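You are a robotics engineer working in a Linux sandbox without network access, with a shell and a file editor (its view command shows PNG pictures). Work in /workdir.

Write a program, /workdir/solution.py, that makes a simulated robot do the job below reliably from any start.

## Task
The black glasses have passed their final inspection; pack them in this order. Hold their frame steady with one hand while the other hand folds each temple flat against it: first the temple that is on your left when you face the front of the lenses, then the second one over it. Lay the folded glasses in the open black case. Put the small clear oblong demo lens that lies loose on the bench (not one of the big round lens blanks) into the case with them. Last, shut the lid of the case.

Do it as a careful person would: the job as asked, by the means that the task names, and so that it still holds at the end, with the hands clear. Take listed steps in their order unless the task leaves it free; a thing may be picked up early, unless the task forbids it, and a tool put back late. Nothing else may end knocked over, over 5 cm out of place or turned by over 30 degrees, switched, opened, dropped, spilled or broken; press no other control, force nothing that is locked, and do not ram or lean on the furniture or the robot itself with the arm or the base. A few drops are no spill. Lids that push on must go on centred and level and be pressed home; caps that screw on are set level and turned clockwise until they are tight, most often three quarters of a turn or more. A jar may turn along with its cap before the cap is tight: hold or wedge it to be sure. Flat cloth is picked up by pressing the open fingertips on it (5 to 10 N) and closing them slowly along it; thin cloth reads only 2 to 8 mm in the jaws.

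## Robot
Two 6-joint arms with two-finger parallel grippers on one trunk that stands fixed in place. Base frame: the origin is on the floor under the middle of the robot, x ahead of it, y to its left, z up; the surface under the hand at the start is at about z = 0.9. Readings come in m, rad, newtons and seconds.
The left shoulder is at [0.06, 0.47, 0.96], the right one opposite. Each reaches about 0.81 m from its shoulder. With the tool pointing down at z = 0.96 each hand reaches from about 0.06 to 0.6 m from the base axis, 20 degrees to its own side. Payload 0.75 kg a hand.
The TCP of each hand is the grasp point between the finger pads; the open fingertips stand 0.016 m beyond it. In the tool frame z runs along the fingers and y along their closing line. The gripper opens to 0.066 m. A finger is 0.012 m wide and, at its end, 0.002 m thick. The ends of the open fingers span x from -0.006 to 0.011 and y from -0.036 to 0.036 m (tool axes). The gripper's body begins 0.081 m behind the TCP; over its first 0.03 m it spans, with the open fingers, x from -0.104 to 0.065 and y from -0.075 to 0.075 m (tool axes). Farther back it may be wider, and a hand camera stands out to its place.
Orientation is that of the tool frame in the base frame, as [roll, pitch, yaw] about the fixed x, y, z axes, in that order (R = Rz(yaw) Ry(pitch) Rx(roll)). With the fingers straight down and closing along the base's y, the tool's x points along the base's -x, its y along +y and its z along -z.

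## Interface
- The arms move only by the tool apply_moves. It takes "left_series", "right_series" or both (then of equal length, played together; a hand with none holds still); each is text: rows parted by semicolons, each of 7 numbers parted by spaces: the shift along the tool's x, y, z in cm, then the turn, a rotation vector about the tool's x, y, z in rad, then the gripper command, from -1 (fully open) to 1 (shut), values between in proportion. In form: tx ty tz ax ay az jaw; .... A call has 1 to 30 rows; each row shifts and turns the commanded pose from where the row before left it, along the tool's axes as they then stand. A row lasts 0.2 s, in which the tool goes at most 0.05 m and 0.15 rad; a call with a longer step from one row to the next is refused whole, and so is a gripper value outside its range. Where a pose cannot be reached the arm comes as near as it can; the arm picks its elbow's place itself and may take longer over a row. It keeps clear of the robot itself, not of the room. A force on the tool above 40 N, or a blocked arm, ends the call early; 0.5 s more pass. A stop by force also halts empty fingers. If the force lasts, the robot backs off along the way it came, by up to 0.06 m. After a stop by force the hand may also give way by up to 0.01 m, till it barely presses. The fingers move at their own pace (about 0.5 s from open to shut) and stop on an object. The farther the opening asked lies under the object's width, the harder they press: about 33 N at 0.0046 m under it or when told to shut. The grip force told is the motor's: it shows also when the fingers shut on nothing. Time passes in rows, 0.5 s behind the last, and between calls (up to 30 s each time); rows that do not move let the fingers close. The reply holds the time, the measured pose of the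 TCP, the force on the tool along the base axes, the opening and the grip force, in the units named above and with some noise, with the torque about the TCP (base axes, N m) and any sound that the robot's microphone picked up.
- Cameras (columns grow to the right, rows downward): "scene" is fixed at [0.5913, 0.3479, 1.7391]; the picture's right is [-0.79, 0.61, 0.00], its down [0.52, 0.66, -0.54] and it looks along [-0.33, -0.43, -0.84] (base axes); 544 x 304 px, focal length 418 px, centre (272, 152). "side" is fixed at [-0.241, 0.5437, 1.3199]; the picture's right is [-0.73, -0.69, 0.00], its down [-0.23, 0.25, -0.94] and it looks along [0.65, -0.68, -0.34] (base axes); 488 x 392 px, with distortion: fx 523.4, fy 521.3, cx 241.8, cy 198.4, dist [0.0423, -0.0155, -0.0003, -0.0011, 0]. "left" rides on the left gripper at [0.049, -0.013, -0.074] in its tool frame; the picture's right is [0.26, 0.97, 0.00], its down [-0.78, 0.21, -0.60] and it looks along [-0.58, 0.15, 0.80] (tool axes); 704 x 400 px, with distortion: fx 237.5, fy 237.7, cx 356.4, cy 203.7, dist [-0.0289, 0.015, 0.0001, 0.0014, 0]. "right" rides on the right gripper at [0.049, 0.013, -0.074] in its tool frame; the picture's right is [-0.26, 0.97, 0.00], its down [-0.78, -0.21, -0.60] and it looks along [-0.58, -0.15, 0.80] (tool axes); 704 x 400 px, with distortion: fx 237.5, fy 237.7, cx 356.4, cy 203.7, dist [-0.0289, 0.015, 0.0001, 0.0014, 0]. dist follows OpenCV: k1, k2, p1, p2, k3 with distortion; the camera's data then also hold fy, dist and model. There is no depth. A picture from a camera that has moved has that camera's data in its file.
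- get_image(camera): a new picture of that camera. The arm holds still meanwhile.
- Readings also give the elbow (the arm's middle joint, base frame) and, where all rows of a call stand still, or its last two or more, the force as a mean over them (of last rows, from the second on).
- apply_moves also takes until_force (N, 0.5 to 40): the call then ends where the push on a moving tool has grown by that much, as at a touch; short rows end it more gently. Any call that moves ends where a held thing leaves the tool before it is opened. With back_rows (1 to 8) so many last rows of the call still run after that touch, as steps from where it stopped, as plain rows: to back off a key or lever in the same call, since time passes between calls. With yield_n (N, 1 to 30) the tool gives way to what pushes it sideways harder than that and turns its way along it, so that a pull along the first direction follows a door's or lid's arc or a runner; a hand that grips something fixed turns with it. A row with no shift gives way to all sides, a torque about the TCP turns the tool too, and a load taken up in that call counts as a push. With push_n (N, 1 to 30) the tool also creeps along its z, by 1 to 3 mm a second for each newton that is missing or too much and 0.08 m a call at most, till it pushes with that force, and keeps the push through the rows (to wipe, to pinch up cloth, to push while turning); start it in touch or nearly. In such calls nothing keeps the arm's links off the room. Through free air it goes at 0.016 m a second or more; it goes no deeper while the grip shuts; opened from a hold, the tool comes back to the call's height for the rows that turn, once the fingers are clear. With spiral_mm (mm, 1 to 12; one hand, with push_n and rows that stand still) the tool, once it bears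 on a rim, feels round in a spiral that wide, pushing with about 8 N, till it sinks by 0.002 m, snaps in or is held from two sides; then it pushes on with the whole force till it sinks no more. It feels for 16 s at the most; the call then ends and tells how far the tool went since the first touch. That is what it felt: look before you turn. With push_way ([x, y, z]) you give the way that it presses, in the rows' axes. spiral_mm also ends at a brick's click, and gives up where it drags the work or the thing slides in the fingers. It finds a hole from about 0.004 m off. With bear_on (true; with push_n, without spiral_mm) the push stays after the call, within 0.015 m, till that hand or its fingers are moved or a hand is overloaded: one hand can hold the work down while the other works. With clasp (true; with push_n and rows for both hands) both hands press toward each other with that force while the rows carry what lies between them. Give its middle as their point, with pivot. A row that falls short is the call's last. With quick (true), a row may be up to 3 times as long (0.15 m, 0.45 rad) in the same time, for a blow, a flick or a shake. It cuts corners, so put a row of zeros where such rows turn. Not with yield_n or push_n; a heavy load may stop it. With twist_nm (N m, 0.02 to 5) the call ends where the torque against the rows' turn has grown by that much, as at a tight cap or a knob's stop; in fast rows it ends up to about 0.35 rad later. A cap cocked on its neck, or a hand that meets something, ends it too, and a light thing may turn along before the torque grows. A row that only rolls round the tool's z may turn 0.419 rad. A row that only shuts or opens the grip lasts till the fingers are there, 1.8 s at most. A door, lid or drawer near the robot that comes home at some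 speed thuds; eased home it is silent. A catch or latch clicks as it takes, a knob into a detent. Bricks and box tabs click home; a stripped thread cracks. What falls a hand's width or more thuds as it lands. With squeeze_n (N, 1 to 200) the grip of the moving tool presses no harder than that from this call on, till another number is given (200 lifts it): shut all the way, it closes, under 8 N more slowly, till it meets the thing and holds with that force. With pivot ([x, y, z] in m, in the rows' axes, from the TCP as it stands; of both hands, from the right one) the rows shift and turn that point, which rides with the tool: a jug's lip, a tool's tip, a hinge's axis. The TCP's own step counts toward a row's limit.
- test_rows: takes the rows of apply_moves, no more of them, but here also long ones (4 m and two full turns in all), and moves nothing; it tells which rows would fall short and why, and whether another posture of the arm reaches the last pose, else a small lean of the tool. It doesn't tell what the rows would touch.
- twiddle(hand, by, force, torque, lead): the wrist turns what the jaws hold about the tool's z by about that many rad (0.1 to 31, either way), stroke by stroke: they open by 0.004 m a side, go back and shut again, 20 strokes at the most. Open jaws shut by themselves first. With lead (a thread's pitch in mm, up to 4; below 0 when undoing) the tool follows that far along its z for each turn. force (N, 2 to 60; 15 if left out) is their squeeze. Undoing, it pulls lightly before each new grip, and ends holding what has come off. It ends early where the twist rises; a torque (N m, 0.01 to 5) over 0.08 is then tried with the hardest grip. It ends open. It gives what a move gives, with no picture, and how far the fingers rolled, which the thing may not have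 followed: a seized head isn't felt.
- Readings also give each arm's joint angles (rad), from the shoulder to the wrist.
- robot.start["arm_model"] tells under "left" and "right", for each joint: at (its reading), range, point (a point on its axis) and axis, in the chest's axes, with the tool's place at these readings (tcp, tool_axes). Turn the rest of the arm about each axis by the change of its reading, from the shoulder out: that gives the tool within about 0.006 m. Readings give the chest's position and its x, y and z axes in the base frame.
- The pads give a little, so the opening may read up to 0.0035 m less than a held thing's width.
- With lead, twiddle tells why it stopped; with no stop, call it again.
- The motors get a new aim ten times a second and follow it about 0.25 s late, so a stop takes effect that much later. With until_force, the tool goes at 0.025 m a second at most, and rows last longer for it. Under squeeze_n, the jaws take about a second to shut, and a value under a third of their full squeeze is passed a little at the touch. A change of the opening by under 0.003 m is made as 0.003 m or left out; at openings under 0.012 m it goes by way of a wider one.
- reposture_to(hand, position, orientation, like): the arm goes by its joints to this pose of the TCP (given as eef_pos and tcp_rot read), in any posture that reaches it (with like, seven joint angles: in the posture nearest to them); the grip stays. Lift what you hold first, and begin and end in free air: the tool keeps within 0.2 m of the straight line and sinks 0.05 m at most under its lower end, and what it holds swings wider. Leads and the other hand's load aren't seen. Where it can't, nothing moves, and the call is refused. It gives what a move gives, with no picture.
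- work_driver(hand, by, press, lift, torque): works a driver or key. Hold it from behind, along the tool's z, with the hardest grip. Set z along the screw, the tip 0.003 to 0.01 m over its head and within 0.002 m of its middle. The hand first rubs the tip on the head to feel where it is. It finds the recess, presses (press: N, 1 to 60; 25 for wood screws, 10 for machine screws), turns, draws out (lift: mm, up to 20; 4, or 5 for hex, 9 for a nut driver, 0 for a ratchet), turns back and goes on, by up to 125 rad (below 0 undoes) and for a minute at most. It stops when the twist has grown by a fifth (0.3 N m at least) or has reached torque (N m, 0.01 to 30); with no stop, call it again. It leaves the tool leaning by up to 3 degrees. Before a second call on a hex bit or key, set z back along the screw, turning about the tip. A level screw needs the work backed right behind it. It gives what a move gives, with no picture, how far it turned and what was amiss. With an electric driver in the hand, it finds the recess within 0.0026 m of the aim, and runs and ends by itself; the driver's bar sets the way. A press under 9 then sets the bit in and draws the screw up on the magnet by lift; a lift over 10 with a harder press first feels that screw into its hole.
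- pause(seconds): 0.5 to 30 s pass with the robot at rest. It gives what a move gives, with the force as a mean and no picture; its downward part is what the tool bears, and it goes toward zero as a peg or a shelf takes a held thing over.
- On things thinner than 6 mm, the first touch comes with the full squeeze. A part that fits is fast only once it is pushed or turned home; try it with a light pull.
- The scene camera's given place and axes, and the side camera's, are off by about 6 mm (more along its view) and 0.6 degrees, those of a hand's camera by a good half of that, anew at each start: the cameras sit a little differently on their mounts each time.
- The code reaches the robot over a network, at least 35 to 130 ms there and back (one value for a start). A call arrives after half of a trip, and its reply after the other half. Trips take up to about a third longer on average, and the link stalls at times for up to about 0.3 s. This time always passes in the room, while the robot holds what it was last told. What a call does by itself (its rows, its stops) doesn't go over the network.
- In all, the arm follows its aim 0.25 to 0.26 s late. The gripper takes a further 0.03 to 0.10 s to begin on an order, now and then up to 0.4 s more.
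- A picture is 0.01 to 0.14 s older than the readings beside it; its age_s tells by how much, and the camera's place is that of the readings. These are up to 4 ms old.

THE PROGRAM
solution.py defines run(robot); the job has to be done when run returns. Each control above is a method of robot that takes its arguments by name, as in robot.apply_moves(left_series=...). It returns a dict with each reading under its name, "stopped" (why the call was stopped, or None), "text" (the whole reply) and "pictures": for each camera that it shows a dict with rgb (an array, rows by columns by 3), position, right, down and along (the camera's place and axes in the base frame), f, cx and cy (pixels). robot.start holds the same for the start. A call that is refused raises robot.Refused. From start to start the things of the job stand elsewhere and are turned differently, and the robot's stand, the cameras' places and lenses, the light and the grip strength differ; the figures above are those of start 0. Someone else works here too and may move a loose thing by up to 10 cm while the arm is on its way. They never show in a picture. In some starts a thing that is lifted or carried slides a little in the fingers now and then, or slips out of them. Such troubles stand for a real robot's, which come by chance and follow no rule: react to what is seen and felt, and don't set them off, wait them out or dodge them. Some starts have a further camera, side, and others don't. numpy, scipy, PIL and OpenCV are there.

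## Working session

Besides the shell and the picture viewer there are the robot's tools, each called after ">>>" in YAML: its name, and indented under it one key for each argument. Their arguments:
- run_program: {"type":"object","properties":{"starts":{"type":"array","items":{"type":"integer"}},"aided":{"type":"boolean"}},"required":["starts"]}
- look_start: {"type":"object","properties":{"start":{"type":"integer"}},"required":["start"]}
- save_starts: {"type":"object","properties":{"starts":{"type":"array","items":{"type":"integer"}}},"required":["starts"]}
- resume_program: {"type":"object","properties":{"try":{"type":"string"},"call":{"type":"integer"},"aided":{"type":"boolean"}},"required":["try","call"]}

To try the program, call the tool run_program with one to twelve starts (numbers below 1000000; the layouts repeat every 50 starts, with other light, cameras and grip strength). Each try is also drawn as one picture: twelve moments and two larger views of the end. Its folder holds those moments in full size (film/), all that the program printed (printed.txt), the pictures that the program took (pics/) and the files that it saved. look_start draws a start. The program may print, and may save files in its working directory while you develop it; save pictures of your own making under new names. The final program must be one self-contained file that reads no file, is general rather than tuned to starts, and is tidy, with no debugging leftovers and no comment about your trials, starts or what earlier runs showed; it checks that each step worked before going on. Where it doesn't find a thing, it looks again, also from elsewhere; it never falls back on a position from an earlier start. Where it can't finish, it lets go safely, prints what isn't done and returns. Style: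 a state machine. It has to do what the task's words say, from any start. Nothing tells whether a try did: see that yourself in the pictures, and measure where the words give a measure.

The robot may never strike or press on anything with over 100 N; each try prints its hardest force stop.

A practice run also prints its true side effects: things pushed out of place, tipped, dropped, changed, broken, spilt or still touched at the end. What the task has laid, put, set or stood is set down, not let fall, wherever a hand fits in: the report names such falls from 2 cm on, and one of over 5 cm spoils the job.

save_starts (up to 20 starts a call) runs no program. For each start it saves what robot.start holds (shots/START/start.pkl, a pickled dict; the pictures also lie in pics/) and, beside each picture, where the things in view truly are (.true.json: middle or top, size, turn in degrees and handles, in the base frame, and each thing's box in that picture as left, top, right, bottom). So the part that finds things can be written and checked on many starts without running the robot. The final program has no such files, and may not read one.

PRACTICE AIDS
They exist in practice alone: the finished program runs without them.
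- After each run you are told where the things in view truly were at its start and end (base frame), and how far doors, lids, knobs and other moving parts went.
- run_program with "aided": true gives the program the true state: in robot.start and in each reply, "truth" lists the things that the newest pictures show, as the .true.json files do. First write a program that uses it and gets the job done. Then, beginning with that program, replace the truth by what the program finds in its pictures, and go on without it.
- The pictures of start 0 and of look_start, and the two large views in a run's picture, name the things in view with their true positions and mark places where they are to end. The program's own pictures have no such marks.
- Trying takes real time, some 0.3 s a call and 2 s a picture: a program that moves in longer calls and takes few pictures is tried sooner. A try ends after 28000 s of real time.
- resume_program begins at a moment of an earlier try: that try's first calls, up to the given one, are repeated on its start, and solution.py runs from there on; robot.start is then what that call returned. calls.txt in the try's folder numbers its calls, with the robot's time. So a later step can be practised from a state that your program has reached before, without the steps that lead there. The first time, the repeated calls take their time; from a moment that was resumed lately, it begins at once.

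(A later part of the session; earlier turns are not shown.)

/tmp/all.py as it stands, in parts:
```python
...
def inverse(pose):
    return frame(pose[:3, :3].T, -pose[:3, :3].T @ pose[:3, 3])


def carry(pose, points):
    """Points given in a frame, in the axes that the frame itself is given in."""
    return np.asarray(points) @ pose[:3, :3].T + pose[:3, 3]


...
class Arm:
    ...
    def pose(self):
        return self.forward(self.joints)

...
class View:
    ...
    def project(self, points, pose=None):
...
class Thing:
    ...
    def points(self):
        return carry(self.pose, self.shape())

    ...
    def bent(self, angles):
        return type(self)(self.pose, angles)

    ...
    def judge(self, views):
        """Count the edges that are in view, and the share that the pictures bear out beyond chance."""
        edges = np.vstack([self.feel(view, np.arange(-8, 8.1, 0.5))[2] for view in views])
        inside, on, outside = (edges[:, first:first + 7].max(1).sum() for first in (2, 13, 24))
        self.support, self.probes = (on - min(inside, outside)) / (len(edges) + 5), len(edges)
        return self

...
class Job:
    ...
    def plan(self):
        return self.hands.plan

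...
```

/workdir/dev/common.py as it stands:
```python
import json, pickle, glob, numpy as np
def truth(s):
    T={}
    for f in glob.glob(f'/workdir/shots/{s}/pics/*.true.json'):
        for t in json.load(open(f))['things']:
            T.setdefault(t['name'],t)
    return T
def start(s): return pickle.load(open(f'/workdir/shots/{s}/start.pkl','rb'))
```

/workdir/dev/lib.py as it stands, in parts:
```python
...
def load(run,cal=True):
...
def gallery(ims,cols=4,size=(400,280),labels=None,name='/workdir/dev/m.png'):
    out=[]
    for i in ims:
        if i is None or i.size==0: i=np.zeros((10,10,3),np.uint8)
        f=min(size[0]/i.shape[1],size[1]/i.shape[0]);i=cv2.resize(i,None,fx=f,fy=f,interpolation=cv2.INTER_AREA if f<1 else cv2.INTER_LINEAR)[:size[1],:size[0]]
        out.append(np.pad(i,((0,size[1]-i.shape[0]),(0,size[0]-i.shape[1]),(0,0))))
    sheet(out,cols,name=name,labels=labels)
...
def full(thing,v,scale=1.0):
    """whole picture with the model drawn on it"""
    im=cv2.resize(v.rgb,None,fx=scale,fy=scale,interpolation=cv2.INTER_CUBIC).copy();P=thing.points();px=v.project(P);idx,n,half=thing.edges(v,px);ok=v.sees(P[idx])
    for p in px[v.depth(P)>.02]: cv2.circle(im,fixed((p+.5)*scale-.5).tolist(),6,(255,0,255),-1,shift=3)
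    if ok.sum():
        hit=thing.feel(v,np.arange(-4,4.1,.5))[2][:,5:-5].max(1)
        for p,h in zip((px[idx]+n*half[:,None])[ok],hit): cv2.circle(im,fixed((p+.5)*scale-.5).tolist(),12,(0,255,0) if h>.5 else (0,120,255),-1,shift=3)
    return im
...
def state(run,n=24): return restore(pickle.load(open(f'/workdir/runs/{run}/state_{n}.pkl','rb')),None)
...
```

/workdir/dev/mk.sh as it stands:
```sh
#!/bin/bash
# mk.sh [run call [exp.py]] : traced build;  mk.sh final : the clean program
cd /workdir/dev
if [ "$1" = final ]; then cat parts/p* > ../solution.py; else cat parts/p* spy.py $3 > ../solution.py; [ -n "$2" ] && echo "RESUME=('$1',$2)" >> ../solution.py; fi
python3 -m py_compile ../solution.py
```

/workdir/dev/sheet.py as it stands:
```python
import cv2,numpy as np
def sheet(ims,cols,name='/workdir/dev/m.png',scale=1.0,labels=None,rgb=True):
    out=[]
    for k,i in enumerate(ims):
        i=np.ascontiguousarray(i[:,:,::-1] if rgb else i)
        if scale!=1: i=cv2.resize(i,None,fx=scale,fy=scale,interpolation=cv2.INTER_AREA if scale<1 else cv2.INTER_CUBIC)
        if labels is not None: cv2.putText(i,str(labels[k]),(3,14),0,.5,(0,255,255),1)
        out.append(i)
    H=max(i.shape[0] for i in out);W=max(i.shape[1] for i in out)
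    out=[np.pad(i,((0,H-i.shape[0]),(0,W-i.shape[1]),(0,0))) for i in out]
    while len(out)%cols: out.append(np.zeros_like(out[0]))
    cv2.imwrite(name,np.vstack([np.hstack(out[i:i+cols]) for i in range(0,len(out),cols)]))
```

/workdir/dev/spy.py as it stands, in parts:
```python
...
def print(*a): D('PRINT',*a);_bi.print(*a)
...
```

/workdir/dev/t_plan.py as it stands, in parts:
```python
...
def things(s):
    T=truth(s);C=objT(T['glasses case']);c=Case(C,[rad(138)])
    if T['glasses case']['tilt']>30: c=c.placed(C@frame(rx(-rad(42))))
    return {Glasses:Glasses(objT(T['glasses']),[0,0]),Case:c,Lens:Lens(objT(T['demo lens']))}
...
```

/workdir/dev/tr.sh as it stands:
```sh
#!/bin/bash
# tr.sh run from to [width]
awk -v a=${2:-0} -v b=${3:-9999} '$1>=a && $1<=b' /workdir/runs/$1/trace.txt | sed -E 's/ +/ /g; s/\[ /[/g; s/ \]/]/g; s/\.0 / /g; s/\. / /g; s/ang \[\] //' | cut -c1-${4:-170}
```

```bash
cd /workdir/dev; ./tr.sh 037_start121 85 135 150 | sed 's/| sses.*lens/| lens/' | cut -c1-120 | grep -v "load" | head -24; ./tr.sh 037_start124 120 175 150 | sed 's/| sses.*lens/| lens/' | cut -c1-110 | grep "grasp\|errand\|TAKE_LENS\|found"; rm -rf parts_v7; cp -r parts parts_v7; ./mk.sh
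```

```text
 88 180 track Lens [480.2 -218.7 905.] rot [-1.1 0 -162.2] sup 0.94/160 newest 0.92/80
 95 190 grasp right 0.0307
 97 191 SET_DOWN cpu 36 | lens [462 -232 932] y-165 t0 case [450 265 915] y-19 t0 b 138.0
 108 204 track Lens [375.1 -3.3 902.8] rot [-0.2 0.4 -160.1] sup 0.87/80 newest 0.87/80
 108 204 TAKE_LENS cpu 36 | lens [371 -7 902] y-160 t0 case [450 265 915] y-19 t0 b 138.0
 108 204 errand left lean 20 
 111 215 track Lens [375.5 -6.2 903.6] rot [-0.2 0.4 -160.3] sup 0.79/80 newest 0.79/80
 115 219 track Lens [375.5 -6.3 903.8] rot [-0.3 0.3 -160.2] sup 0.83/160 newest 0.82/80
 122 230 STOPPED stopped in row 2 (left hand): the held thing left the tool; the commanded pose is now the measured one
 126 234 PRINT TAKE_LENS: the grip has missed: the fingers stopped 0 mm apart
 126 234 RECOVER cpu 36 | lens [360 0 902] y-174 t0 case [450 265 915] y-19 t0 b 138.0
 127 236 TAKE_LENS cpu 36 | lens [360 0 902] y-174 t0 case [450 265 915] y-19 t0 b 138.0
 127 236 errand left lean 20 
 130 243 track Lens [375.5 -6.3 903.8] rot [-0.3 0.3 -160.2] sup 0.83/160 newest 0.04/80
 133 246 track Lens [375.5 -6.3 903.8] rot [-0.3 0.3 -160.2] sup 0.83/160 newest -0.03/80
 133 246 lose Lens [375.5 -6.3 903.8] rot [-0.3 0.3 -160.2] sup 0.83/160 not made out from close by
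 133 246 PRINT TAKE_LENS: lost track of the demo lens: not made out from close by
 133 246 RECOVER cpu 37 | lens [360 0 902] y-174 t0 case [450 265 915] y-19 t0 b 138.0
 136 243 found Lens [313.9 47.3 907.2] rot [-0.1 0.1 -37.6] sup 0.66/240
 136 243 TAKE_LENS cpu 37 | lens [313 46 902] y142 t180 case [375 156 915] y-26 t0 b 138.0
 136 243 errand left lean 0 
 147 261 PRINT TAKE_LENS: the grip has missed: the fingers stopped 30 mm apart
 148 262 TAKE_LENS cpu 37 | lens [314 45 902] y139 t180 case [375 156 915] y-26 t0 b 138.0
 148 262 errand left lean 0 
 159 284 grasp left 0.0511
```

>>> run_program:
  starts: [126,127,128,129,130,131,132,133,134,135]
  aided: true

```text
start 126: the program ran to its end; ended at 429 s after 247 calls; force stops 0; side effects: none; picture: runs/038_start126/film.png
truly, at the start (base frame, m): glasses middle [0.385, -0.068, 0.918], turned -91.0 degrees; left temple middle [0.457, 0.001, 0.907], turned to 0.0 degrees (shut 0.0, open 89.0); right temple middle [0.455, -0.139, 0.907], turned to 0.0 degrees (shut 0.0, open 89.0); black glasses case top [0.431, 0.128, 0.903], turned -144.0 degrees; demo lens middle [0.466, -0.188, 0.902], turned -22.0 degrees; glasses case middle [0.432, 0.127, 0.915], turned -144.0 degrees; black case lid middle [0.477, 0.066, 0.946], turned to 138.0 degrees (shut 0.0, open 138.0); spray button middle [0.62, 0.064, 0.982], slid to -0.0 (shut 0.0, open 0.005); lens spray middle [0.62, 0.064, 0.938], turned -90.0 degrees; lens envelope middle [0.597, -0.12, 0.9], turned -91.0 degrees; lens envelope middle [0.598, -0.028, 0.9], turned -92.0 degrees
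truly, at the end (base frame, m): glasses middle [0.413, 0.146, 0.921], turned -145.0 degrees; left temple middle [0.421, 0.139, 0.91], turned to 89.0 degrees (shut 0.0, open 89.0); right temple middle [0.42, 0.133, 0.91], turned to 85.0 degrees (shut 0.0, open 89.0); black glasses case top [0.42, 0.138, 0.903], turned -144.0 degrees; demo lens middle [0.428, 0.124, 0.911], turned 36.0 degrees; glasses case middle [0.421, 0.136, 0.915], turned -144.0 degrees; black case lid middle [0.42, 0.137, 0.944], turned to 0.2 degrees (shut 0.0, open 138.0); lens cloth middle [0.412, -0.625, 0.901], its own corners [[0.4, -0.551, 0.903], [0.348, -0.665, 0.902], [0.423, -0.697, 0.903], [0.473, -0.584, 0.9]], 97% lying open; order card middle [0.591, -0.517, 1.148], turned -89.0 degrees; paper towel middle [0.517, 0.591, 0.902], its own corners [[0.433, 0.703, 0.904], [0.424, 0.485, 0.901], [0.6, 0.477, 0.9], [0.61, 0.696, 0.9]], 100% lying open; used lens block middle [0.484, -0.655, 0.904], turned -90.0 degrees
truly, parts that move: left temple turns from 0 (shut) to 89 (open) degrees: 0 at the start, 0 to 89 on the way, 89 at the end; right temple turns from 0 (shut) to 89 (open) degrees: 0 at the start, 0 to 85 on the way, 85 at the end; black case lid turns from 0 (shut) to 138 (open) degrees: 138 at the start, 0.2 to 138 on the way, 0.2 at the end; spray button slides from 0 (shut) to 5 (open) mm: -0 at the start, -0 to -0 on the way, -0 at the end; pliers handle turns from 0 (shut) to 30 (open) degrees: 0 at the start, 0 to 0 on the way, 0 at the end
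SET_DOWN: a move was cut short: stopped in row 10 (right hand): the held thing left the tool; the commanded pose is now the measured one
RECOVER: lost track of the demo lens: slipped out of the fingers
RAISE_LID: lost track of the case: not seen in place
The glasses and the lens are packed, and the case is shut.

start 127: the program ran to its end; ended at 374 s after 214 calls; force stops 0; side effects: none; picture: runs/038_start127/film.png
truly, at the start (base frame, m): glasses middle [0.412, -0.075, 0.918], turned -97.0 degrees; left temple middle [0.491, -0.014, 0.907], turned to 0.0 degrees (shut 0.0, open 89.0); right temple middle [0.475, -0.153, 0.907], turned to 0.0 degrees (shut 0.0, open 89.0); black glasses case top [0.465, 0.168, 0.903], turned -30.0 degrees; demo lens middle [0.489, -0.303, 0.902], turned -17.0 degrees; glasses case middle [0.466, 0.169, 0.915], turned -30.0 degrees; black case lid middle [0.503, 0.235, 0.946], turned to 138.0 degrees (shut 0.0, open 138.0); spray button middle [0.67, 0.064, 0.982], slid to -0.0 (shut 0.0, open 0.005)
truly, at the end (base frame, m): glasses middle [0.466, 0.161, 0.921], turned -29.0 degrees; left temple middle [0.47, 0.171, 0.91], turned to 89.0 degrees (shut 0.0, open 89.0); right temple middle [0.476, 0.173, 0.91], turned to 85.2 degrees (shut 0.0, open 89.0); black glasses case top [0.468, 0.166, 0.903], turned -29.0 degrees; demo lens middle [0.478, 0.182, 0.911], turned 152.0 degrees; glasses case middle [0.468, 0.168, 0.915], turned -29.0 degrees; black case lid middle [0.497, 0.219, 0.965], turned to 102.0 degrees (shut 0.0, open 138.0); lens cloth middle [0.462, -0.625, 0.901], its own corners [[0.45, -0.551, 0.903], [0.398, -0.665, 0.902], [0.473, -0.697, 0.903], [0.522, -0.584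, 0.9]], 97% lying open; paper towel middle [0.567, 0.59, 0.902], its own corners [[0.483, 0.703, 0.904], [0.474, 0.485, 0.901], [0.651, 0.477, 0.9], [0.66, 0.696, 0.9]], 100% lying open; order card middle [0.641, -0.517, 1.148], turned -89.0 degrees
truly, parts that move: left temple turns from 0 (shut) to 89 (open) degrees: 0 at the start, 0 to 89 on the way, 89 at the end; right temple turns from 0 (shut) to 89 (open) degrees: 0 at the start, 0 to 85.2 on the way, 85.2 at the end; black case lid turns from 0 (shut) to 138 (open) degrees: 138 at the start, 72.7 to 138 on the way, 102 at the end; spray button slides from 0 (shut) to 5 (open) mm: -0 at the start, -0 to -0 on the way, -0 at the end; pliers handle turns from 0 (shut) to 30 (open) degrees: 0 at the start, 0 to 0 on the way, 0 at the end; edger window slides from 0 (shut) to 200 (open) mm: -0 at the start, -0 to -0 on the way, -0 at the end
TAKE_LENS: lost track of the demo lens: seen elsewhere
SHUT_LID: lost track of the case: seen elsewhere
The glasses and the lens are packed, and the case is shut.

start 128: the program ran to its end; ended at 319 s after 181 calls; force stops 0; side effects: none; picture: runs/038_start128/film.png
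truly, at the start (base frame, m): glasses middle [0.312, -0.017, 0.918], turned -128.0 degrees; left temple middle [0.411, -0.005, 0.907], turned to 0.0 degrees (shut 0.0, open 89.0); right temple middle [0.326, -0.116, 0.907], turned to 0.0 degrees (shut 0.0, open 89.0); black glasses case top [0.418, 0.156, 0.903], turned 4.0 degrees; demo lens middle [0.359, -0.255, 0.902], turned 67.0 degrees; glasses case middle [0.418, 0.157, 0.915], turned 4.0 degrees; black case lid middle [0.413, 0.233, 0.946], turned to 138.0 degrees (shut 0.0, open 138.0); spray button middle [0.57, 0.114, 0.982], slid to -0.0 (shut 0.0, open 0.005); lens spray middle [0.57, 0.114, 0.938], turned -90.0 degrees; lens envelope middle [0.548, 0.022, 0.9], turned -92.0 degrees; lens envelope middle [0.547, -0.07, 0.9], turned -92.0 degrees; lid middle [0.656, 0.05, 1.037], turned -82.0 degrees; precision screwdriver middle [0.609, 0.072, 0.904], turned -29.0 degrees; rinse bottle middle [0.656, 0.05, 0.97], turned -82.0 degrees
truly, at the end (base frame, m): glasses middle [0.415, 0.138, 0.921], turned 3.0 degrees; left temple middle [0.413, 0.148, 0.91], turned to 89.0 degrees (shut 0.0, open 89.0); right temple middle [0.417, 0.153, 0.91], turned to 85.1 degrees (shut 0.0, open 89.0); black glasses case top [0.417, 0.15, 0.903], turned 4.0 degrees; demo lens middle [0.417, 0.165, 0.911], turned 5.0 degrees; glasses case middle [0.417, 0.151, 0.915], turned 4.0 degrees; black case lid middle [0.417, 0.151, 0.944], turned to 0.2 degrees (shut 0.0, open 138.0); lens cloth middle [0.362, -0.575, 0.901], its own corners [[0.35, -0.501, 0.903], [0.298, -0.615, 0.902], [0.373, -0.647, 0.903], [0.422, -0.534, 0.9]], 97% lying open; order card middle [0.541, -0.467, 1.148], turned -89.0 degrees; paper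 towel middle [0.467, 0.64, 0.902], its own corners [[0.383, 0.753, 0.904], [0.374, 0.535, 0.901], [0.551, 0.527, 0.9], [0.56, 0.746, 0.9]], 100% lying open; spray button middle [0.57, 0.114, 0.982], slid to -0.0 (shut 0.0, open 0.005); lens spray middle [0.57, 0.114, 0.938], turned -90.0 degrees
truly, parts that move: left temple turns from 0 (shut) to 89 (open) degrees: 0 at the start, 0 to 89 on the way, 89 at the end; right temple turns from 0 (shut) to 89 (open) degrees: 0 at the start, 0 to 85.2 on the way, 85.1 at the end; black case lid turns from 0 (shut) to 138 (open) degrees: 138 at the start, 0.2 to 138 on the way, 0.2 at the end; spray button slides from 0 (shut) to 5 (open) mm: -0 at the start, -0 to -0 on the way, -0 at the end; pliers handle turns from 0 (shut) to 30 (open) degrees: 0 at the start, 0 to 0 on the way, 0 at the end
The glasses and the lens are packed, and the case is shut.

start 129: the program ran to its end; ended at 329 s after 189 calls; force stops 0; side effects: none; picture: runs/038_start129/film.png
truly, at the start (base frame, m): glasses middle [0.364, -0.064, 0.918], turned -117.0 degrees; left temple middle [0.459, -0.035, 0.907], turned to 0.0 degrees (shut 0.0, open 89.0); right temple middle [0.395, -0.159, 0.907], turned to 0.0 degrees (shut 0.0, open 89.0); black glasses case top [0.442, 0.186, 0.903], turned 77.0 degrees; demo lens middle [0.437, -0.299, 0.902], turned -138.0 degrees; glasses case middle [0.44, 0.186, 0.915], turned 77.0 degrees; black case lid middle [0.367, 0.203, 0.946], turned to 138.0 degrees (shut 0.0, open 138.0); spray button middle [0.62, 0.064, 0.982], slid to -0.0 (shut 0.0, open 0.005); lens envelope middle [0.597, -0.12, 0.9], turned -92.0 degrees; lens envelope middle [0.598, -0.028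, 0.9], turned -92.0 degrees; lens spray middle [0.62, 0.064, 0.938], turned -90.0 degrees
truly, at the end (base frame, m): glasses middle [0.454, 0.177, 0.921], turned 77.0 degrees; left temple middle [0.443, 0.177, 0.91], turned to 88.8 degrees (shut 0.0, open 89.0); right temple middle [0.439, 0.183, 0.91], turned to 84.6 degrees (shut 0.0, open 89.0); black glasses case top [0.443, 0.183, 0.903], turned 77.0 degrees; demo lens middle [0.425, 0.183, 0.91], turned 82.0 degrees; glasses case middle [0.442, 0.183, 0.915], turned 77.0 degrees; black case lid middle [0.442, 0.183, 0.944], turned to 0.2 degrees (shut 0.0, open 138.0); lens cloth middle [0.412, -0.625, 0.901], its own corners [[0.4, -0.551, 0.903], [0.348, -0.665, 0.902], [0.423, -0.697, 0.903], [0.472, -0.584, 0.9]], 97% lying open; order card middle [0.591, -0.517, 1.148], turned -89.0 degrees; paper towel middle [0.517, 0.59, 0.902], its own corners [[0.433, 0.703, 0.904], [0.424, 0.485, 0.901], [0.601, 0.477, 0.9], [0.61, 0.696, 0.9]], 100% lying open
truly, parts that move: left temple turns from 0 (shut) to 89 (open) degrees: 0 at the start, 0 to 89 on the way, 88.8 at the end; right temple turns from 0 (shut) to 89 (open) degrees: 0 at the start, 0 to 85.2 on the way, 84.6 at the end; black case lid turns from 0 (shut) to 138 (open) degrees: 138 at the start, 0.2 to 138 on the way, 0.2 at the end; spray button slides from 0 (shut) to 5 (open) mm: -0 at the start, -0 to -0 on the way, -0 at the end; pliers handle turns from 0 (shut) to 30 (open) degrees: 0 at the start, 0 to 0 on the way, 0 at the end; edger window slides from 0 (shut) to 200 (open) mm: -0 at the start, -0 to -0 on the way, -0 at the end
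The glasses and the lens are packed, and the case is shut.

start 130: the program ran to its end; ended at 306 s after 173 calls; force stops 0; side effects: none; picture: runs/038_start130/film.png
truly, at the start (base frame, m): glasses middle [0.345, -0.105, 0.918], turned -82.0 degrees; left temple middle [0.406, -0.026, 0.907], turned to 0.0 degrees (shut 0.0, open 89.0); right temple middle [0.425, -0.164, 0.907], turned to 0.0 degrees (shut 0.0, open 89.0); black glasses case top [0.382, 0.2, 0.903], turned -135.0 degrees; demo lens middle [0.391, -0.239, 0.902], turned -14.0 degrees; glasses case middle [0.383, 0.199, 0.915], turned -135.0 degrees; black case lid middle [0.437, 0.146, 0.946], turned to 138.0 degrees (shut 0.0, open 138.0); spray button middle [0.57, 0.014, 0.982], slid to -0.0 (shut 0.0, open 0.005); lens spray middle [0.57, 0.014, 0.938], turned -90.0 degrees; lens envelope middle [0.547, -0.17, 0.9], turned -92.0 degrees; lens envelope middle [0.548, -0.078, 0.9], turned -92.0 degrees; lid middle [0.656, -0.05, 1.037], turned -82.0 degrees; precision screwdriver middle [0.609, -0.028, 0.904], turned -29.0 degrees; rinse bottle middle [0.656, -0.05, 0.97], turned -82.0 degrees
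truly, at the end (base frame, m): glasses middle [0.375, 0.206, 0.921], turned -135.0 degrees; left temple middle [0.384, 0.2, 0.91], turned to 89.0 degrees (shut 0.0, open 89.0); right temple middle [0.384, 0.194, 0.91], turned to 85.2 degrees (shut 0.0, open 89.0); black glasses case top [0.38, 0.202, 0.903], turned -135.0 degrees; demo lens middle [0.392, 0.187, 0.911], turned 47.0 degrees; glasses case middle [0.381, 0.201, 0.915], turned -135.0 degrees; black case lid middle [0.38, 0.201, 0.944], turned to 0.2 degrees (shut 0.0, open 138.0); paper towel middle [0.467, 0.54, 0.902], its own corners [[0.383, 0.653, 0.904], [0.374, 0.435, 0.901], [0.551, 0.427, 0.9], [0.56, 0.646, 0.9]], 100% lying open; order card middle [0.541, -0.567, 1.148], turned -89.0 degrees; lens cloth middle [0.362, -0.675, 0.901], its own corners [[0.35, -0.601, 0.903], [0.298, -0.715, 0.902], [0.373, -0.747, 0.903], [0.422, -0.634, 0.9]], 97% lying open; lens envelope middle [0.547, -0.17, 0.9], turned -92.0 degrees; used lens block middle [0.434, -0.705, 0.904], turned -90.0 degrees; backing strip middle [0.634, -0.296, 0.9], turned -94.0 degrees; pliers handle middle [0.639, -0.295, 0.905], turned to 0.0 degrees (shut 0.0, open 30.0); pliers middle [0.633, -0.272, 0.905], turned -106.0 degrees
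truly, parts that move: left temple turns from 0 (shut) to 89 (open) degrees: 0 at the start, 0 to 89 on the way, 89 at the end; right temple turns from 0 (shut) to 89 (open) degrees: 0 at the start, 0 to 85.2 on the way, 85.2 at the end; black case lid turns from 0 (shut) to 138 (open) degrees: 138 at the start, 0.2 to 138 on the way, 0.2 at the end; spray button slides from 0 (shut) to 5 (open) mm: -0 at the start, -0 to -0 on the way, -0 at the end; pliers handle turns from 0 (shut) to 30 (open) degrees: 0 at the start, 0 to 0 on the way, 0 at the end
The glasses and the lens are packed, and the case is shut.

start 131: the program ran to its end; ended at 345 s after 200 calls; force stops 0; side effects: none; picture: runs/038_start131/film.png
truly, at the start (base frame, m): glasses middle [0.259, -0.039, 0.918], turned -91.0 degrees; left temple middle [0.332, 0.029, 0.907], turned to 0.0 degrees (shut 0.0, open 89.0); right temple middle [0.329, -0.111, 0.907], turned to 0.0 degrees (shut 0.0, open 89.0); black glasses case top [0.316, 0.201, 0.903], turned 103.0 degrees; demo lens middle [0.299, -0.251, 0.902], turned -53.0 degrees; glasses case middle [0.314, 0.201, 0.915], turned 103.0 degrees; black case lid middle [0.241, 0.184, 0.946], turned to 138.0 degrees (shut 0.0, open 138.0); spray button middle [0.57, 0.114, 0.982], slid to -0.0 (shut 0.0, open 0.005); lens spray middle [0.57, 0.114, 0.938], turned -90.0 degrees; lens envelope middle [0.547, -0.07, 0.9], turned -92.0 degrees; lens envelope middle [0.548, 0.022, 0.9], turned -92.0 degrees; lid middle [0.656, 0.05, 1.037], turned -82.0 degrees; precision screwdriver middle [0.609, 0.072, 0.904], turned -29.0 degrees; rinse bottle middle [0.656, 0.05, 0.97], turned -82.0 degrees
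truly, at the end (base frame, m): glasses middle [0.332, 0.206, 0.921], turned 102.0 degrees; left temple middle [0.322, 0.202, 0.91], turned to 89.0 degrees (shut 0.0, open 89.0); right temple middle [0.317, 0.205, 0.91], turned to 85.2 degrees (shut 0.0, open 89.0); black glasses case top [0.326, 0.202, 0.903], turned 103.0 degrees; demo lens middle [0.307, 0.201, 0.911], turned -76.0 degrees; glasses case middle [0.324, 0.202, 0.915], turned 103.0 degrees; black case lid middle [0.325, 0.202, 0.944], turned to -0.0 degrees (shut 0.0, open 138.0); lens cloth middle [0.362, -0.575, 0.901], its own corners [[0.35, -0.501, 0.903], [0.298, -0.615, 0.902], [0.373, -0.647, 0.903], [0.422, -0.534, 0.9]], 97% lying open; order card middle [0.541, -0.467, 1.148], turned -89.0 degrees; paper towel middle [0.467, 0.64, 0.902], its own corners [[0.383, 0.753, 0.904], [0.374, 0.535, 0.901], [0.551, 0.527, 0.9], [0.56, 0.746, 0.9]], 100% lying open; spray button middle [0.57, 0.114, 0.982], slid to -0.0 (shut 0.0, open 0.005); lens spray middle [0.57, 0.114, 0.938], turned -90.0 degrees
truly, parts that move: left temple turns from 0 (shut) to 89 (open) degrees: 0 at the start, 0 to 89 on the way, 89 at the end; right temple turns from 0 (shut) to 89 (open) degrees: 0 at the start, 0 to 85.2 on the way, 85.2 at the end; black case lid turns from 0 (shut) to 138 (open) degrees: 138 at the start, -0 to 138 on the way, -0 at the end; spray button slides from 0 (shut) to 5 (open) mm: -0 at the start, -0 to -0 on the way, -0 at the end; pliers handle turns from 0 (shut) to 30 (open) degrees: 0 at the start, 0 to 0 on the way, 0 at the end
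SET_DOWN: a move was cut short: stopped in row 4 (right hand): the held thing left the tool; the commanded pose is now the measured one
RECOVER: lost track of the demo lens: slipped out of the fingers
The glasses and the lens are packed, and the case is shut.

start 132: the program ran to its end; ended at 521 s after 316 calls; force stops 0; side effects: none; picture: runs/038_start132/film.png
truly, at the start (base frame, m): glasses middle [0.369, -0.051, 0.918], turned -51.0 degrees; left temple middle [0.38, 0.048, 0.907], turned to 0.0 degrees (shut 0.0, open 89.0); right temple middle [0.468, -0.061, 0.907], turned to 0.0 degrees (shut 0.0, open 89.0); black glasses case top [0.5, 0.125, 0.903], turned -47.0 degrees; demo lens middle [0.423, -0.192, 0.902], turned -34.0 degrees; glasses case middle [0.501, 0.126, 0.915], turned -47.0 degrees; black case lid middle [0.557, 0.177, 0.946], turned to 138.0 degrees (shut 0.0, open 138.0); order card middle [0.591, -0.517, 1.148], turned -89.0 degrees; lens cloth middle [0.412, -0.625, 0.901], its own corners [[0.4, -0.551, 0.903], [0.348, -0.665, 0.902], [0.423, -0.697, 0.903], [0.473, -0.584, 0.9]], 97% lying open; used lens block middle [0.484, -0.655, 0.904], turned -90.0 degrees; spray button middle [0.62, 0.064, 0.982], slid to -0.0 (shut 0.0, open 0.005); lens spray middle [0.62, 0.064, 0.938], turned -90.0 degrees; lens envelope middle [0.598, -0.028, 0.9], turned -92.0 degrees
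truly, at the end (base frame, m): glasses middle [0.488, 0.117, 0.921], turned -47.0 degrees; left temple middle [0.495, 0.125, 0.91], turned to 89.0 degrees (shut 0.0, open 89.0); right temple middle [0.501, 0.125, 0.91], turned to 85.2 degrees (shut 0.0, open 89.0); black glasses case top [0.498, 0.125, 0.903], turned -46.0 degrees; demo lens middle [0.511, 0.136, 0.91], turned -44.0 degrees; glasses case middle [0.499, 0.126, 0.915], turned -46.0 degrees; black case lid middle [0.499, 0.126, 0.944], turned to -0.0 degrees (shut 0.0, open 138.0); lens cloth middle [0.412, -0.625, 0.901], its own corners [[0.4, -0.551, 0.903], [0.348, -0.665, 0.902], [0.423, -0.697, 0.903], [0.473, -0.584, 0.9]], 97% lying open; order card middle [0.591, -0.517, 1.148], turned -89.0 degrees; paper towel middle [0.517, 0.591, 0.902], its own corners [[0.433, 0.703, 0.904], [0.424, 0.485, 0.901], [0.6, 0.477, 0.9], [0.61, 0.696, 0.9]], 100% lying open; used lens block middle [0.484, -0.655, 0.904], turned -90.0 degrees
truly, parts that move: left temple turns from 0 (shut) to 89 (open) degrees: 0 at the start, 0 to 89 on the way, 89 at the end; right temple turns from 0 (shut) to 89 (open) degrees: 0 at the start, 0 to 85.3 on the way, 85.2 at the end; black case lid turns from 0 (shut) to 138 (open) degrees: 138 at the start, -0 to 138 on the way, -0 at the end; spray button slides from 0 (shut) to 5 (open) mm: -0 at the start, -0 to -0 on the way, -0 at the end; pliers handle turns from 0 (shut) to 30 (open) degrees: 0 at the start, 0 to 0 on the way, 0 at the end
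FOLD_FIRST: a move was cut short: stopped in row 11 (left hand): the held thing left the tool; the commanded pose is now the measured one
RECOVER: lost track of the glasses: slipped out of the fingers
TAKE_LENS: a move was cut short: stopped in row 4 (left hand): the held thing left the tool; the commanded pose is now the measured one
RECOVER: lost track of the demo lens: slipped out of the fingers
STOW_LENS: a move was cut short: stopped in row 22 (left hand): the held thing left the tool; the commanded pose is now the measured one
RECOVER: lost track of the demo lens: slipped out of the fingers
SET_DOWN: a move was cut short: stopped in row 6 (left hand): the held thing left the tool; the commanded pose is now the measured one
RECOVER: lost track of the demo lens: slipped out of the fingers
STOW_LENS: a move was cut short: stopped in row 15 (left hand): the held thing left the tool; the commanded pose is now the measured one
RECOVER: lost track of the demo lens: slipped out of the fingers
The glasses and the lens are packed, and the case is shut.

start 133: the program ran to its end; ended at 444 s after 244 calls; force stops 0; side effects: none; picture: runs/038_start133/film.png
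truly, at the start (base frame, m): glasses middle [0.36, -0.115, 0.918], turned -132.0 degrees; left temple middle [0.46, -0.11, 0.907], turned to 0.0 degrees (shut 0.0, open 89.0); right temple middle [0.367, -0.215, 0.907], turned to 0.0 degrees (shut 0.0, open 89.0); black glasses case top [0.428, 0.088, 0.903], turned -86.0 degrees; demo lens middle [0.407, -0.368, 0.902], turned -100.0 degrees; glasses case middle [0.43, 0.088, 0.915], turned -86.0 degrees; black case lid middle [0.505, 0.094, 0.946], turned to 138.0 degrees (shut 0.0, open 138.0); paper towel middle [0.517, 0.54, 0.902], its own corners [[0.433, 0.653, 0.904], [0.424, 0.435, 0.901], [0.601, 0.427, 0.9], [0.61, 0.646, 0.9]], 100% lying open; edger window middle [0.671, 0.547, 1.207], slid to -0.0 (shut 0.0, open 0.2); lens envelope middle [0.597, -0.17, 0.9], turned -92.0 degrees; lens envelope middle [0.598, -0.078, 0.9], turned -92.0 degrees; spray button middle [0.62, 0.014, 0.982], slid to -0.0 (shut 0.0, open 0.005)
truly, at the end (base frame, m): glasses middle [0.437, 0.083, 0.921], turned 96.0 degrees; left temple middle [0.427, 0.08, 0.91], turned to 89.0 degrees (shut 0.0, open 89.0); right temple middle [0.422, 0.084, 0.91], turned to 85.2 degrees (shut 0.0, open 89.0); black glasses case top [0.421, 0.086, 0.903], turned -85.0 degrees; demo lens middle [0.408, 0.086, 0.91], turned 99.0 degrees; glasses case middle [0.423, 0.086, 0.915], turned -85.0 degrees; black case lid middle [0.422, 0.086, 0.944], turned to 0.2 degrees (shut 0.0, open 138.0); paper towel middle [0.517, 0.54, 0.902], its own corners [[0.433, 0.653, 0.904], [0.424, 0.435, 0.901], [0.601, 0.427, 0.9], [0.61, 0.646, 0.9]], 100% lying open; lens cloth middle [0.412, -0.675, 0.901], its own corners [[0.4, -0.601, 0.903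], [0.348, -0.715, 0.902], [0.423, -0.747, 0.903], [0.472, -0.634, 0.9]], 97% lying open; order card middle [0.591, -0.567, 1.148], turned -89.0 degrees
truly, parts that move: left temple turns from 0 (shut) to 89 (open) degrees: 0 at the start, 0 to 89 on the way, 89 at the end; right temple turns from 0 (shut) to 89 (open) degrees: 0 at the start, 0 to 85.2 on the way, 85.2 at the end; black case lid turns from 0 (shut) to 138 (open) degrees: 138 at the start, 0.2 to 138 on the way, 0.2 at the end; edger window slides from 0 (shut) to 200 (open) mm: -0 at the start, -0 to -0 on the way, -0 at the end; spray button slides from 0 (shut) to 5 (open) mm: -0 at the start, -0 to -0 on the way, -0 at the end; pliers handle turns from 0 (shut) to 30 (open) degrees: 0 at the start, 0 to 0 on the way, 0 at the end
SET_DOWN: a move was cut short: stopped in row 1 (right hand): the held thing left the tool; the commanded pose is now the measured one
RECOVER: lost track of the glasses: slipped out of the fingers
FOLD_FIRST: the temple does not lie flat
TAKE_LENS: lost track of the demo lens: seen elsewhere
The glasses and the lens are packed, and the case is shut.

start 134: the program ran to its end; ended at 369 s after 209 calls; force stops 0; side effects: none; picture: runs/038_start134/film.png
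truly, at the start (base frame, m): glasses middle [0.375, -0.023, 0.918], turned -72.0 degrees; left temple middle [0.421, 0.066, 0.907], turned to 0.0 degrees (shut 0.0, open 89.0); right temple middle [0.464, -0.067, 0.907], turned to 0.0 degrees (shut 0.0, open 89.0); black glasses case top [0.433, 0.196, 0.903], turned 95.0 degrees; demo lens middle [0.452, -0.152, 0.902], turned -82.0 degrees; glasses case middle [0.431, 0.196, 0.915], turned 95.0 degrees; black case lid middle [0.356, 0.189, 0.946], turned to 138.0 degrees (shut 0.0, open 138.0); spray button middle [0.67, 0.114, 0.982], slid to -0.0 (shut 0.0, open 0.005); lens spray middle [0.67, 0.114, 0.938], turned -90.0 degrees
truly, at the end (base frame, m): glasses middle [0.439, 0.196, 0.921], turned 96.0 degrees; left temple middle [0.429, 0.192, 0.91], turned to 89.0 degrees (shut 0.0, open 89.0); right temple middle [0.424, 0.196, 0.91], turned to 85.1 degrees (shut 0.0, open 89.0); black glasses case top [0.431, 0.194, 0.903], turned 97.0 degrees; demo lens middle [0.412, 0.19, 0.911], turned -82.0 degrees; glasses case middle [0.429, 0.193, 0.915], turned 97.0 degrees; black case lid middle [0.43, 0.194, 0.944], turned to 0.2 degrees (shut 0.0, open 138.0); lens cloth middle [0.462, -0.575, 0.901], its own corners [[0.45, -0.501, 0.903], [0.398, -0.615, 0.902], [0.473, -0.647, 0.903], [0.522, -0.534, 0.9]], 97% lying open; order card middle [0.641, -0.467, 1.148], turned -89.0 degrees; used lens block middle [0.534, -0.605, 0.904], turned -90.0 degrees
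truly, parts that move: left temple turns from 0 (shut) to 89 (open) degrees: 0 at the start, 0 to 89 on the way, 89 at the end; right temple turns from 0 (shut) to 89 (open) degrees: 0 at the start, 0 to 85.2 on the way, 85.1 at the end; black case lid turns from 0 (shut) to 138 (open) degrees: 138 at the start, 0.2 to 138 on the way, 0.2 at the end; spray button slides from 0 (shut) to 5 (open) mm: -0 at the start, -0 to -0 on the way, -0 at the end; pliers handle turns from 0 (shut) to 30 (open) degrees: 0 at the start, 0 to 0 on the way, 0 at the end
TAKE_LENS: the grip has missed: the fingers stopped 0 mm apart
TAKE_LENS: lost track of the demo lens: seen elsewhere
The glasses and the lens are packed, and the case is shut.

start 135: the program ran to its end; ended at 425 s after 237 calls; force stops 0; side effects: none; picture: runs/038_start135/film.png
truly, at the start (base frame, m): glasses middle [0.404, -0.049, 0.918], turned -84.0 degrees; left temple middle [0.468, 0.028, 0.907], turned to 0.0 degrees (shut 0.0, open 89.0); right temple middle [0.482, -0.111, 0.907], turned to 0.0 degrees (shut 0.0, open 89.0); black glasses case top [0.379, 0.265, 0.903], turned 9.0 degrees; demo lens middle [0.461, -0.163, 0.902], turned 170.0 degrees; glasses case middle [0.379, 0.266, 0.915], turned 9.0 degrees; black case lid middle [0.367, 0.341, 0.946], turned to 138.0 degrees (shut 0.0, open 138.0); spray button middle [0.62, 0.114, 0.982], slid to -0.0 (shut 0.0, open 0.005); lens envelope middle [0.597, -0.07, 0.9], turned -92.0 degrees; lens spray middle [0.62, 0.114, 0.938], turned -90.0 degrees; lens envelope middle [0.598, 0.022, 0.9], turned -92.0 degrees
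truly, at the end (base frame, m): glasses middle [0.384, 0.254, 0.921], turned 8.0 degrees; left temple middle [0.38, 0.264, 0.91], turned to 89.0 degrees (shut 0.0, open 89.0); right temple middle [0.384, 0.269, 0.91], turned to 85.1 degrees (shut 0.0, open 89.0); black glasses case top [0.38, 0.264, 0.903], turned 9.0 degrees; demo lens middle [0.376, 0.282, 0.91], turned 9.0 degrees; glasses case middle [0.38, 0.265, 0.915], turned 9.0 degrees; black case lid middle [0.38, 0.265, 0.944], turned to 0.2 degrees (shut 0.0, open 138.0); lens cloth middle [0.412, -0.575, 0.901], its own corners [[0.4, -0.501, 0.903], [0.348, -0.615, 0.902], [0.423, -0.647, 0.903], [0.472, -0.534, 0.9]], 97% lying open; order card middle [0.591, -0.467, 1.148], turned -89.0 degrees; paper towel middle [0.517, 0.64, 0.902], its own corners [[0.433, 0.753, 0.904], [0.424, 0.535, 0.901], [0.601, 0.527, 0.9], [0.61, 0.746, 0.9]], 100% lying open
truly, parts that move: left temple turns from 0 (shut) to 89 (open) degrees: 0 at the start, 0 to 89 on the way, 89 at the end; right temple turns from 0 (shut) to 89 (open) degrees: 0 at the start, 0 to 85.2 on the way, 85.1 at the end; black case lid turns from 0 (shut) to 138 (open) degrees: 138 at the start, 0.2 to 138 on the way, 0.2 at the end; spray button slides from 0 (shut) to 5 (open) mm: -0 at the start, -0 to -0 on the way, -0 at the end; pliers handle turns from 0 (shut) to 30 (open) degrees: 0 at the start, 0 to 0 on the way, 0 at the end; edger window slides from 0 (shut) to 200 (open) mm: -0 at the start, -0 to -0 on the way, -0 at the end
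FOLD_FIRST: a move was cut short: stopped in row 5 (left hand): the held thing left the tool; the commanded pose is now the measured one
RECOVER: lost track of the glasses: slipped out of the fingers
TAKE_LENS: a move was cut short: stopped in row 4 (right hand): the held thing left the tool; the commanded pose is now the measured one
RECOVER: lost track of the demo lens: slipped out of the fingers
TAKE_LENS: lost track of the demo lens: seen elsewhere
The glasses and the lens are packed, and the case is shut.
```

```bash
cd /workdir/dev; ./tr.sh 038_start127 165 230 220 | sed 's/| sses.*case/| case/' | cut -c1-140
```

```text
 166 296 track Case [461.8 164.1 915.2] rot [0 -0.1 -29.5] ang [138.7] sup 0.74/512 newest 0.74/172
 166 296 packed Glasses [1.7 -4.8 6.4] rot [1.1 -1.3 0.9] ang [89.4 85.5] 0.67
 166 296 packed Lens [1.3 17.4 -4.2] rot [-20.6 0.9 1.6] 0.54
 166 296 RAISE_LID cpu 40 | case [466 169 915] y-30 t0 b 138.0
 166 296 lidgrip goal 76 shift 0.000 phi 45 cant 0
 168 300 track Case [460.9 162.1 914.7] rot [0.2 0.1 -29.2] ang [139.7] sup 0.46/96 newest 0.46/96
 170 302 track Case [461 162.5 915.2] rot [0.7 0.1 -29.3] ang [140.] sup 0.51/161 newest 0.54/65
 173 306 grasp left 0.0125
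 183 325 lid Case [461.7 162.6 913.9] rot [-0.3 -0.4 -29.5] ang [73.7] sup 0.62/289
 183 325 SHUT_LID cpu 41 | case [468 167 915] y-30 t0 b 72.7
 185 331 track Case [461.7 162.6 913.9] rot [-0.3 -0.4 -29.5] ang [73.7] sup 0.62/289 newest 0.42/58
 187 333 lose Case [473.2 178.3 910.] rot [-0.1 -0.1 149.6] ang [64.4] sup 0.47/52 seen elsewhere
 187 333 PRINT SHUT_LID: lost track of the case: seen elsewhere
 187 333 RECOVER cpu 42 | case [468 167 915] y-30 t0 b 72.7
 199 350 found Case [462.1 160.2 910.7] rot [0.3 -1.7 151.3] ang [-5.4] sup 0.52/152
 199 350 SHUT_LID cpu 45 | case [468 167 915] y-30 t0 b 72.7
 201 353 track Case [462.1 160.2 910.7] rot [0.3 -1.7 151.3] ang [-5.4] sup 0.52/152 newest 0.42/27
 203 355 track Case [465.1 159.1 907.5] rot [0.3 -1.6 148.1] ang [-6.9] sup 0.57/55 newest 0.57/23
 213 369 lid Case [463.4 162.3 908.4] rot [-0.1 0.8 -28.9] ang [0.] sup 0.00/0
 213 369 FINISH cpu 47 | case [468 168 915] y-29 t0 b 102.0
 214 374 PRINT The glasses and the lens are packed, and the case is shut.
 214 374 END real 439 s, cpu 47 s | case [468 168 915] y-29 t0 b 102.0
```

```bash
cd /workdir/dev; cat > t_z.py <<'E'
from lib import *
L,b,V=load('038_start127')
W=[v for v in V if 183<v.n<=213]
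true=state('038_start127',183).plan.things[Case]
ims=[]
for v in W:
    t=true.bent([rad(v.truth['black case lid']['now'])]).judge([v]);print(v.n,'%.2f/%d'%(t.support,t.probes),(v.pose[:3,3]*1e3).round(),(carry(inverse(true.pose),v.pose[:3,3])*1e3).round())
    im=full(t,v,1.0);px=v.project(t.points());lo=np.clip(px.min(0)-30,0,600).astype(int);hi=(px.max(0)+30).astype(int)
    ims+= [im[lo[1]:hi[1],lo[0]:hi[0]]]
gallery(ims,4,(330,240),labels=[str(v.n) for v in W])
E
python3 t_z.py
```

```text
185 0.46/57 [ 431.  237. 1172.] [-61.  49. 259.]
187 0.25/46 [ 445.  229. 1131.] [-46.  49. 217.]
189 0.61/124 [ 385.  172. 1146.] [-69. -31. 232.]
191 0.67/158 [ 317.  104. 1105.] [ -95. -123.  191.]
193 0.49/72 [ 421.  260. 1138.] [-81.  64. 225.]
195 0.53/86 [ 426.  260. 1159.] [-77.  66. 246.]
197 0.46/99 [ 365.  199. 1159.] [-100.  -17.  246.]
199 0.57/111 [ 305.  258. 1106.] [-182.    5.  193.]
201 0.48/49 [ 413.  181. 1149.] [-50.  -9. 235.]
203 0.33/38 [ 422.  174. 1103.] [-39. -11. 190.]
209 0.52/176 [ 406.  212. 1163.] [-71.  15. 250.]
211 0.40/137 [ 463.  155. 1121.] [  6.  -7. 207.]
213 0.43/141 [ 407.  100. 1098.] [-15. -82. 184.]
```

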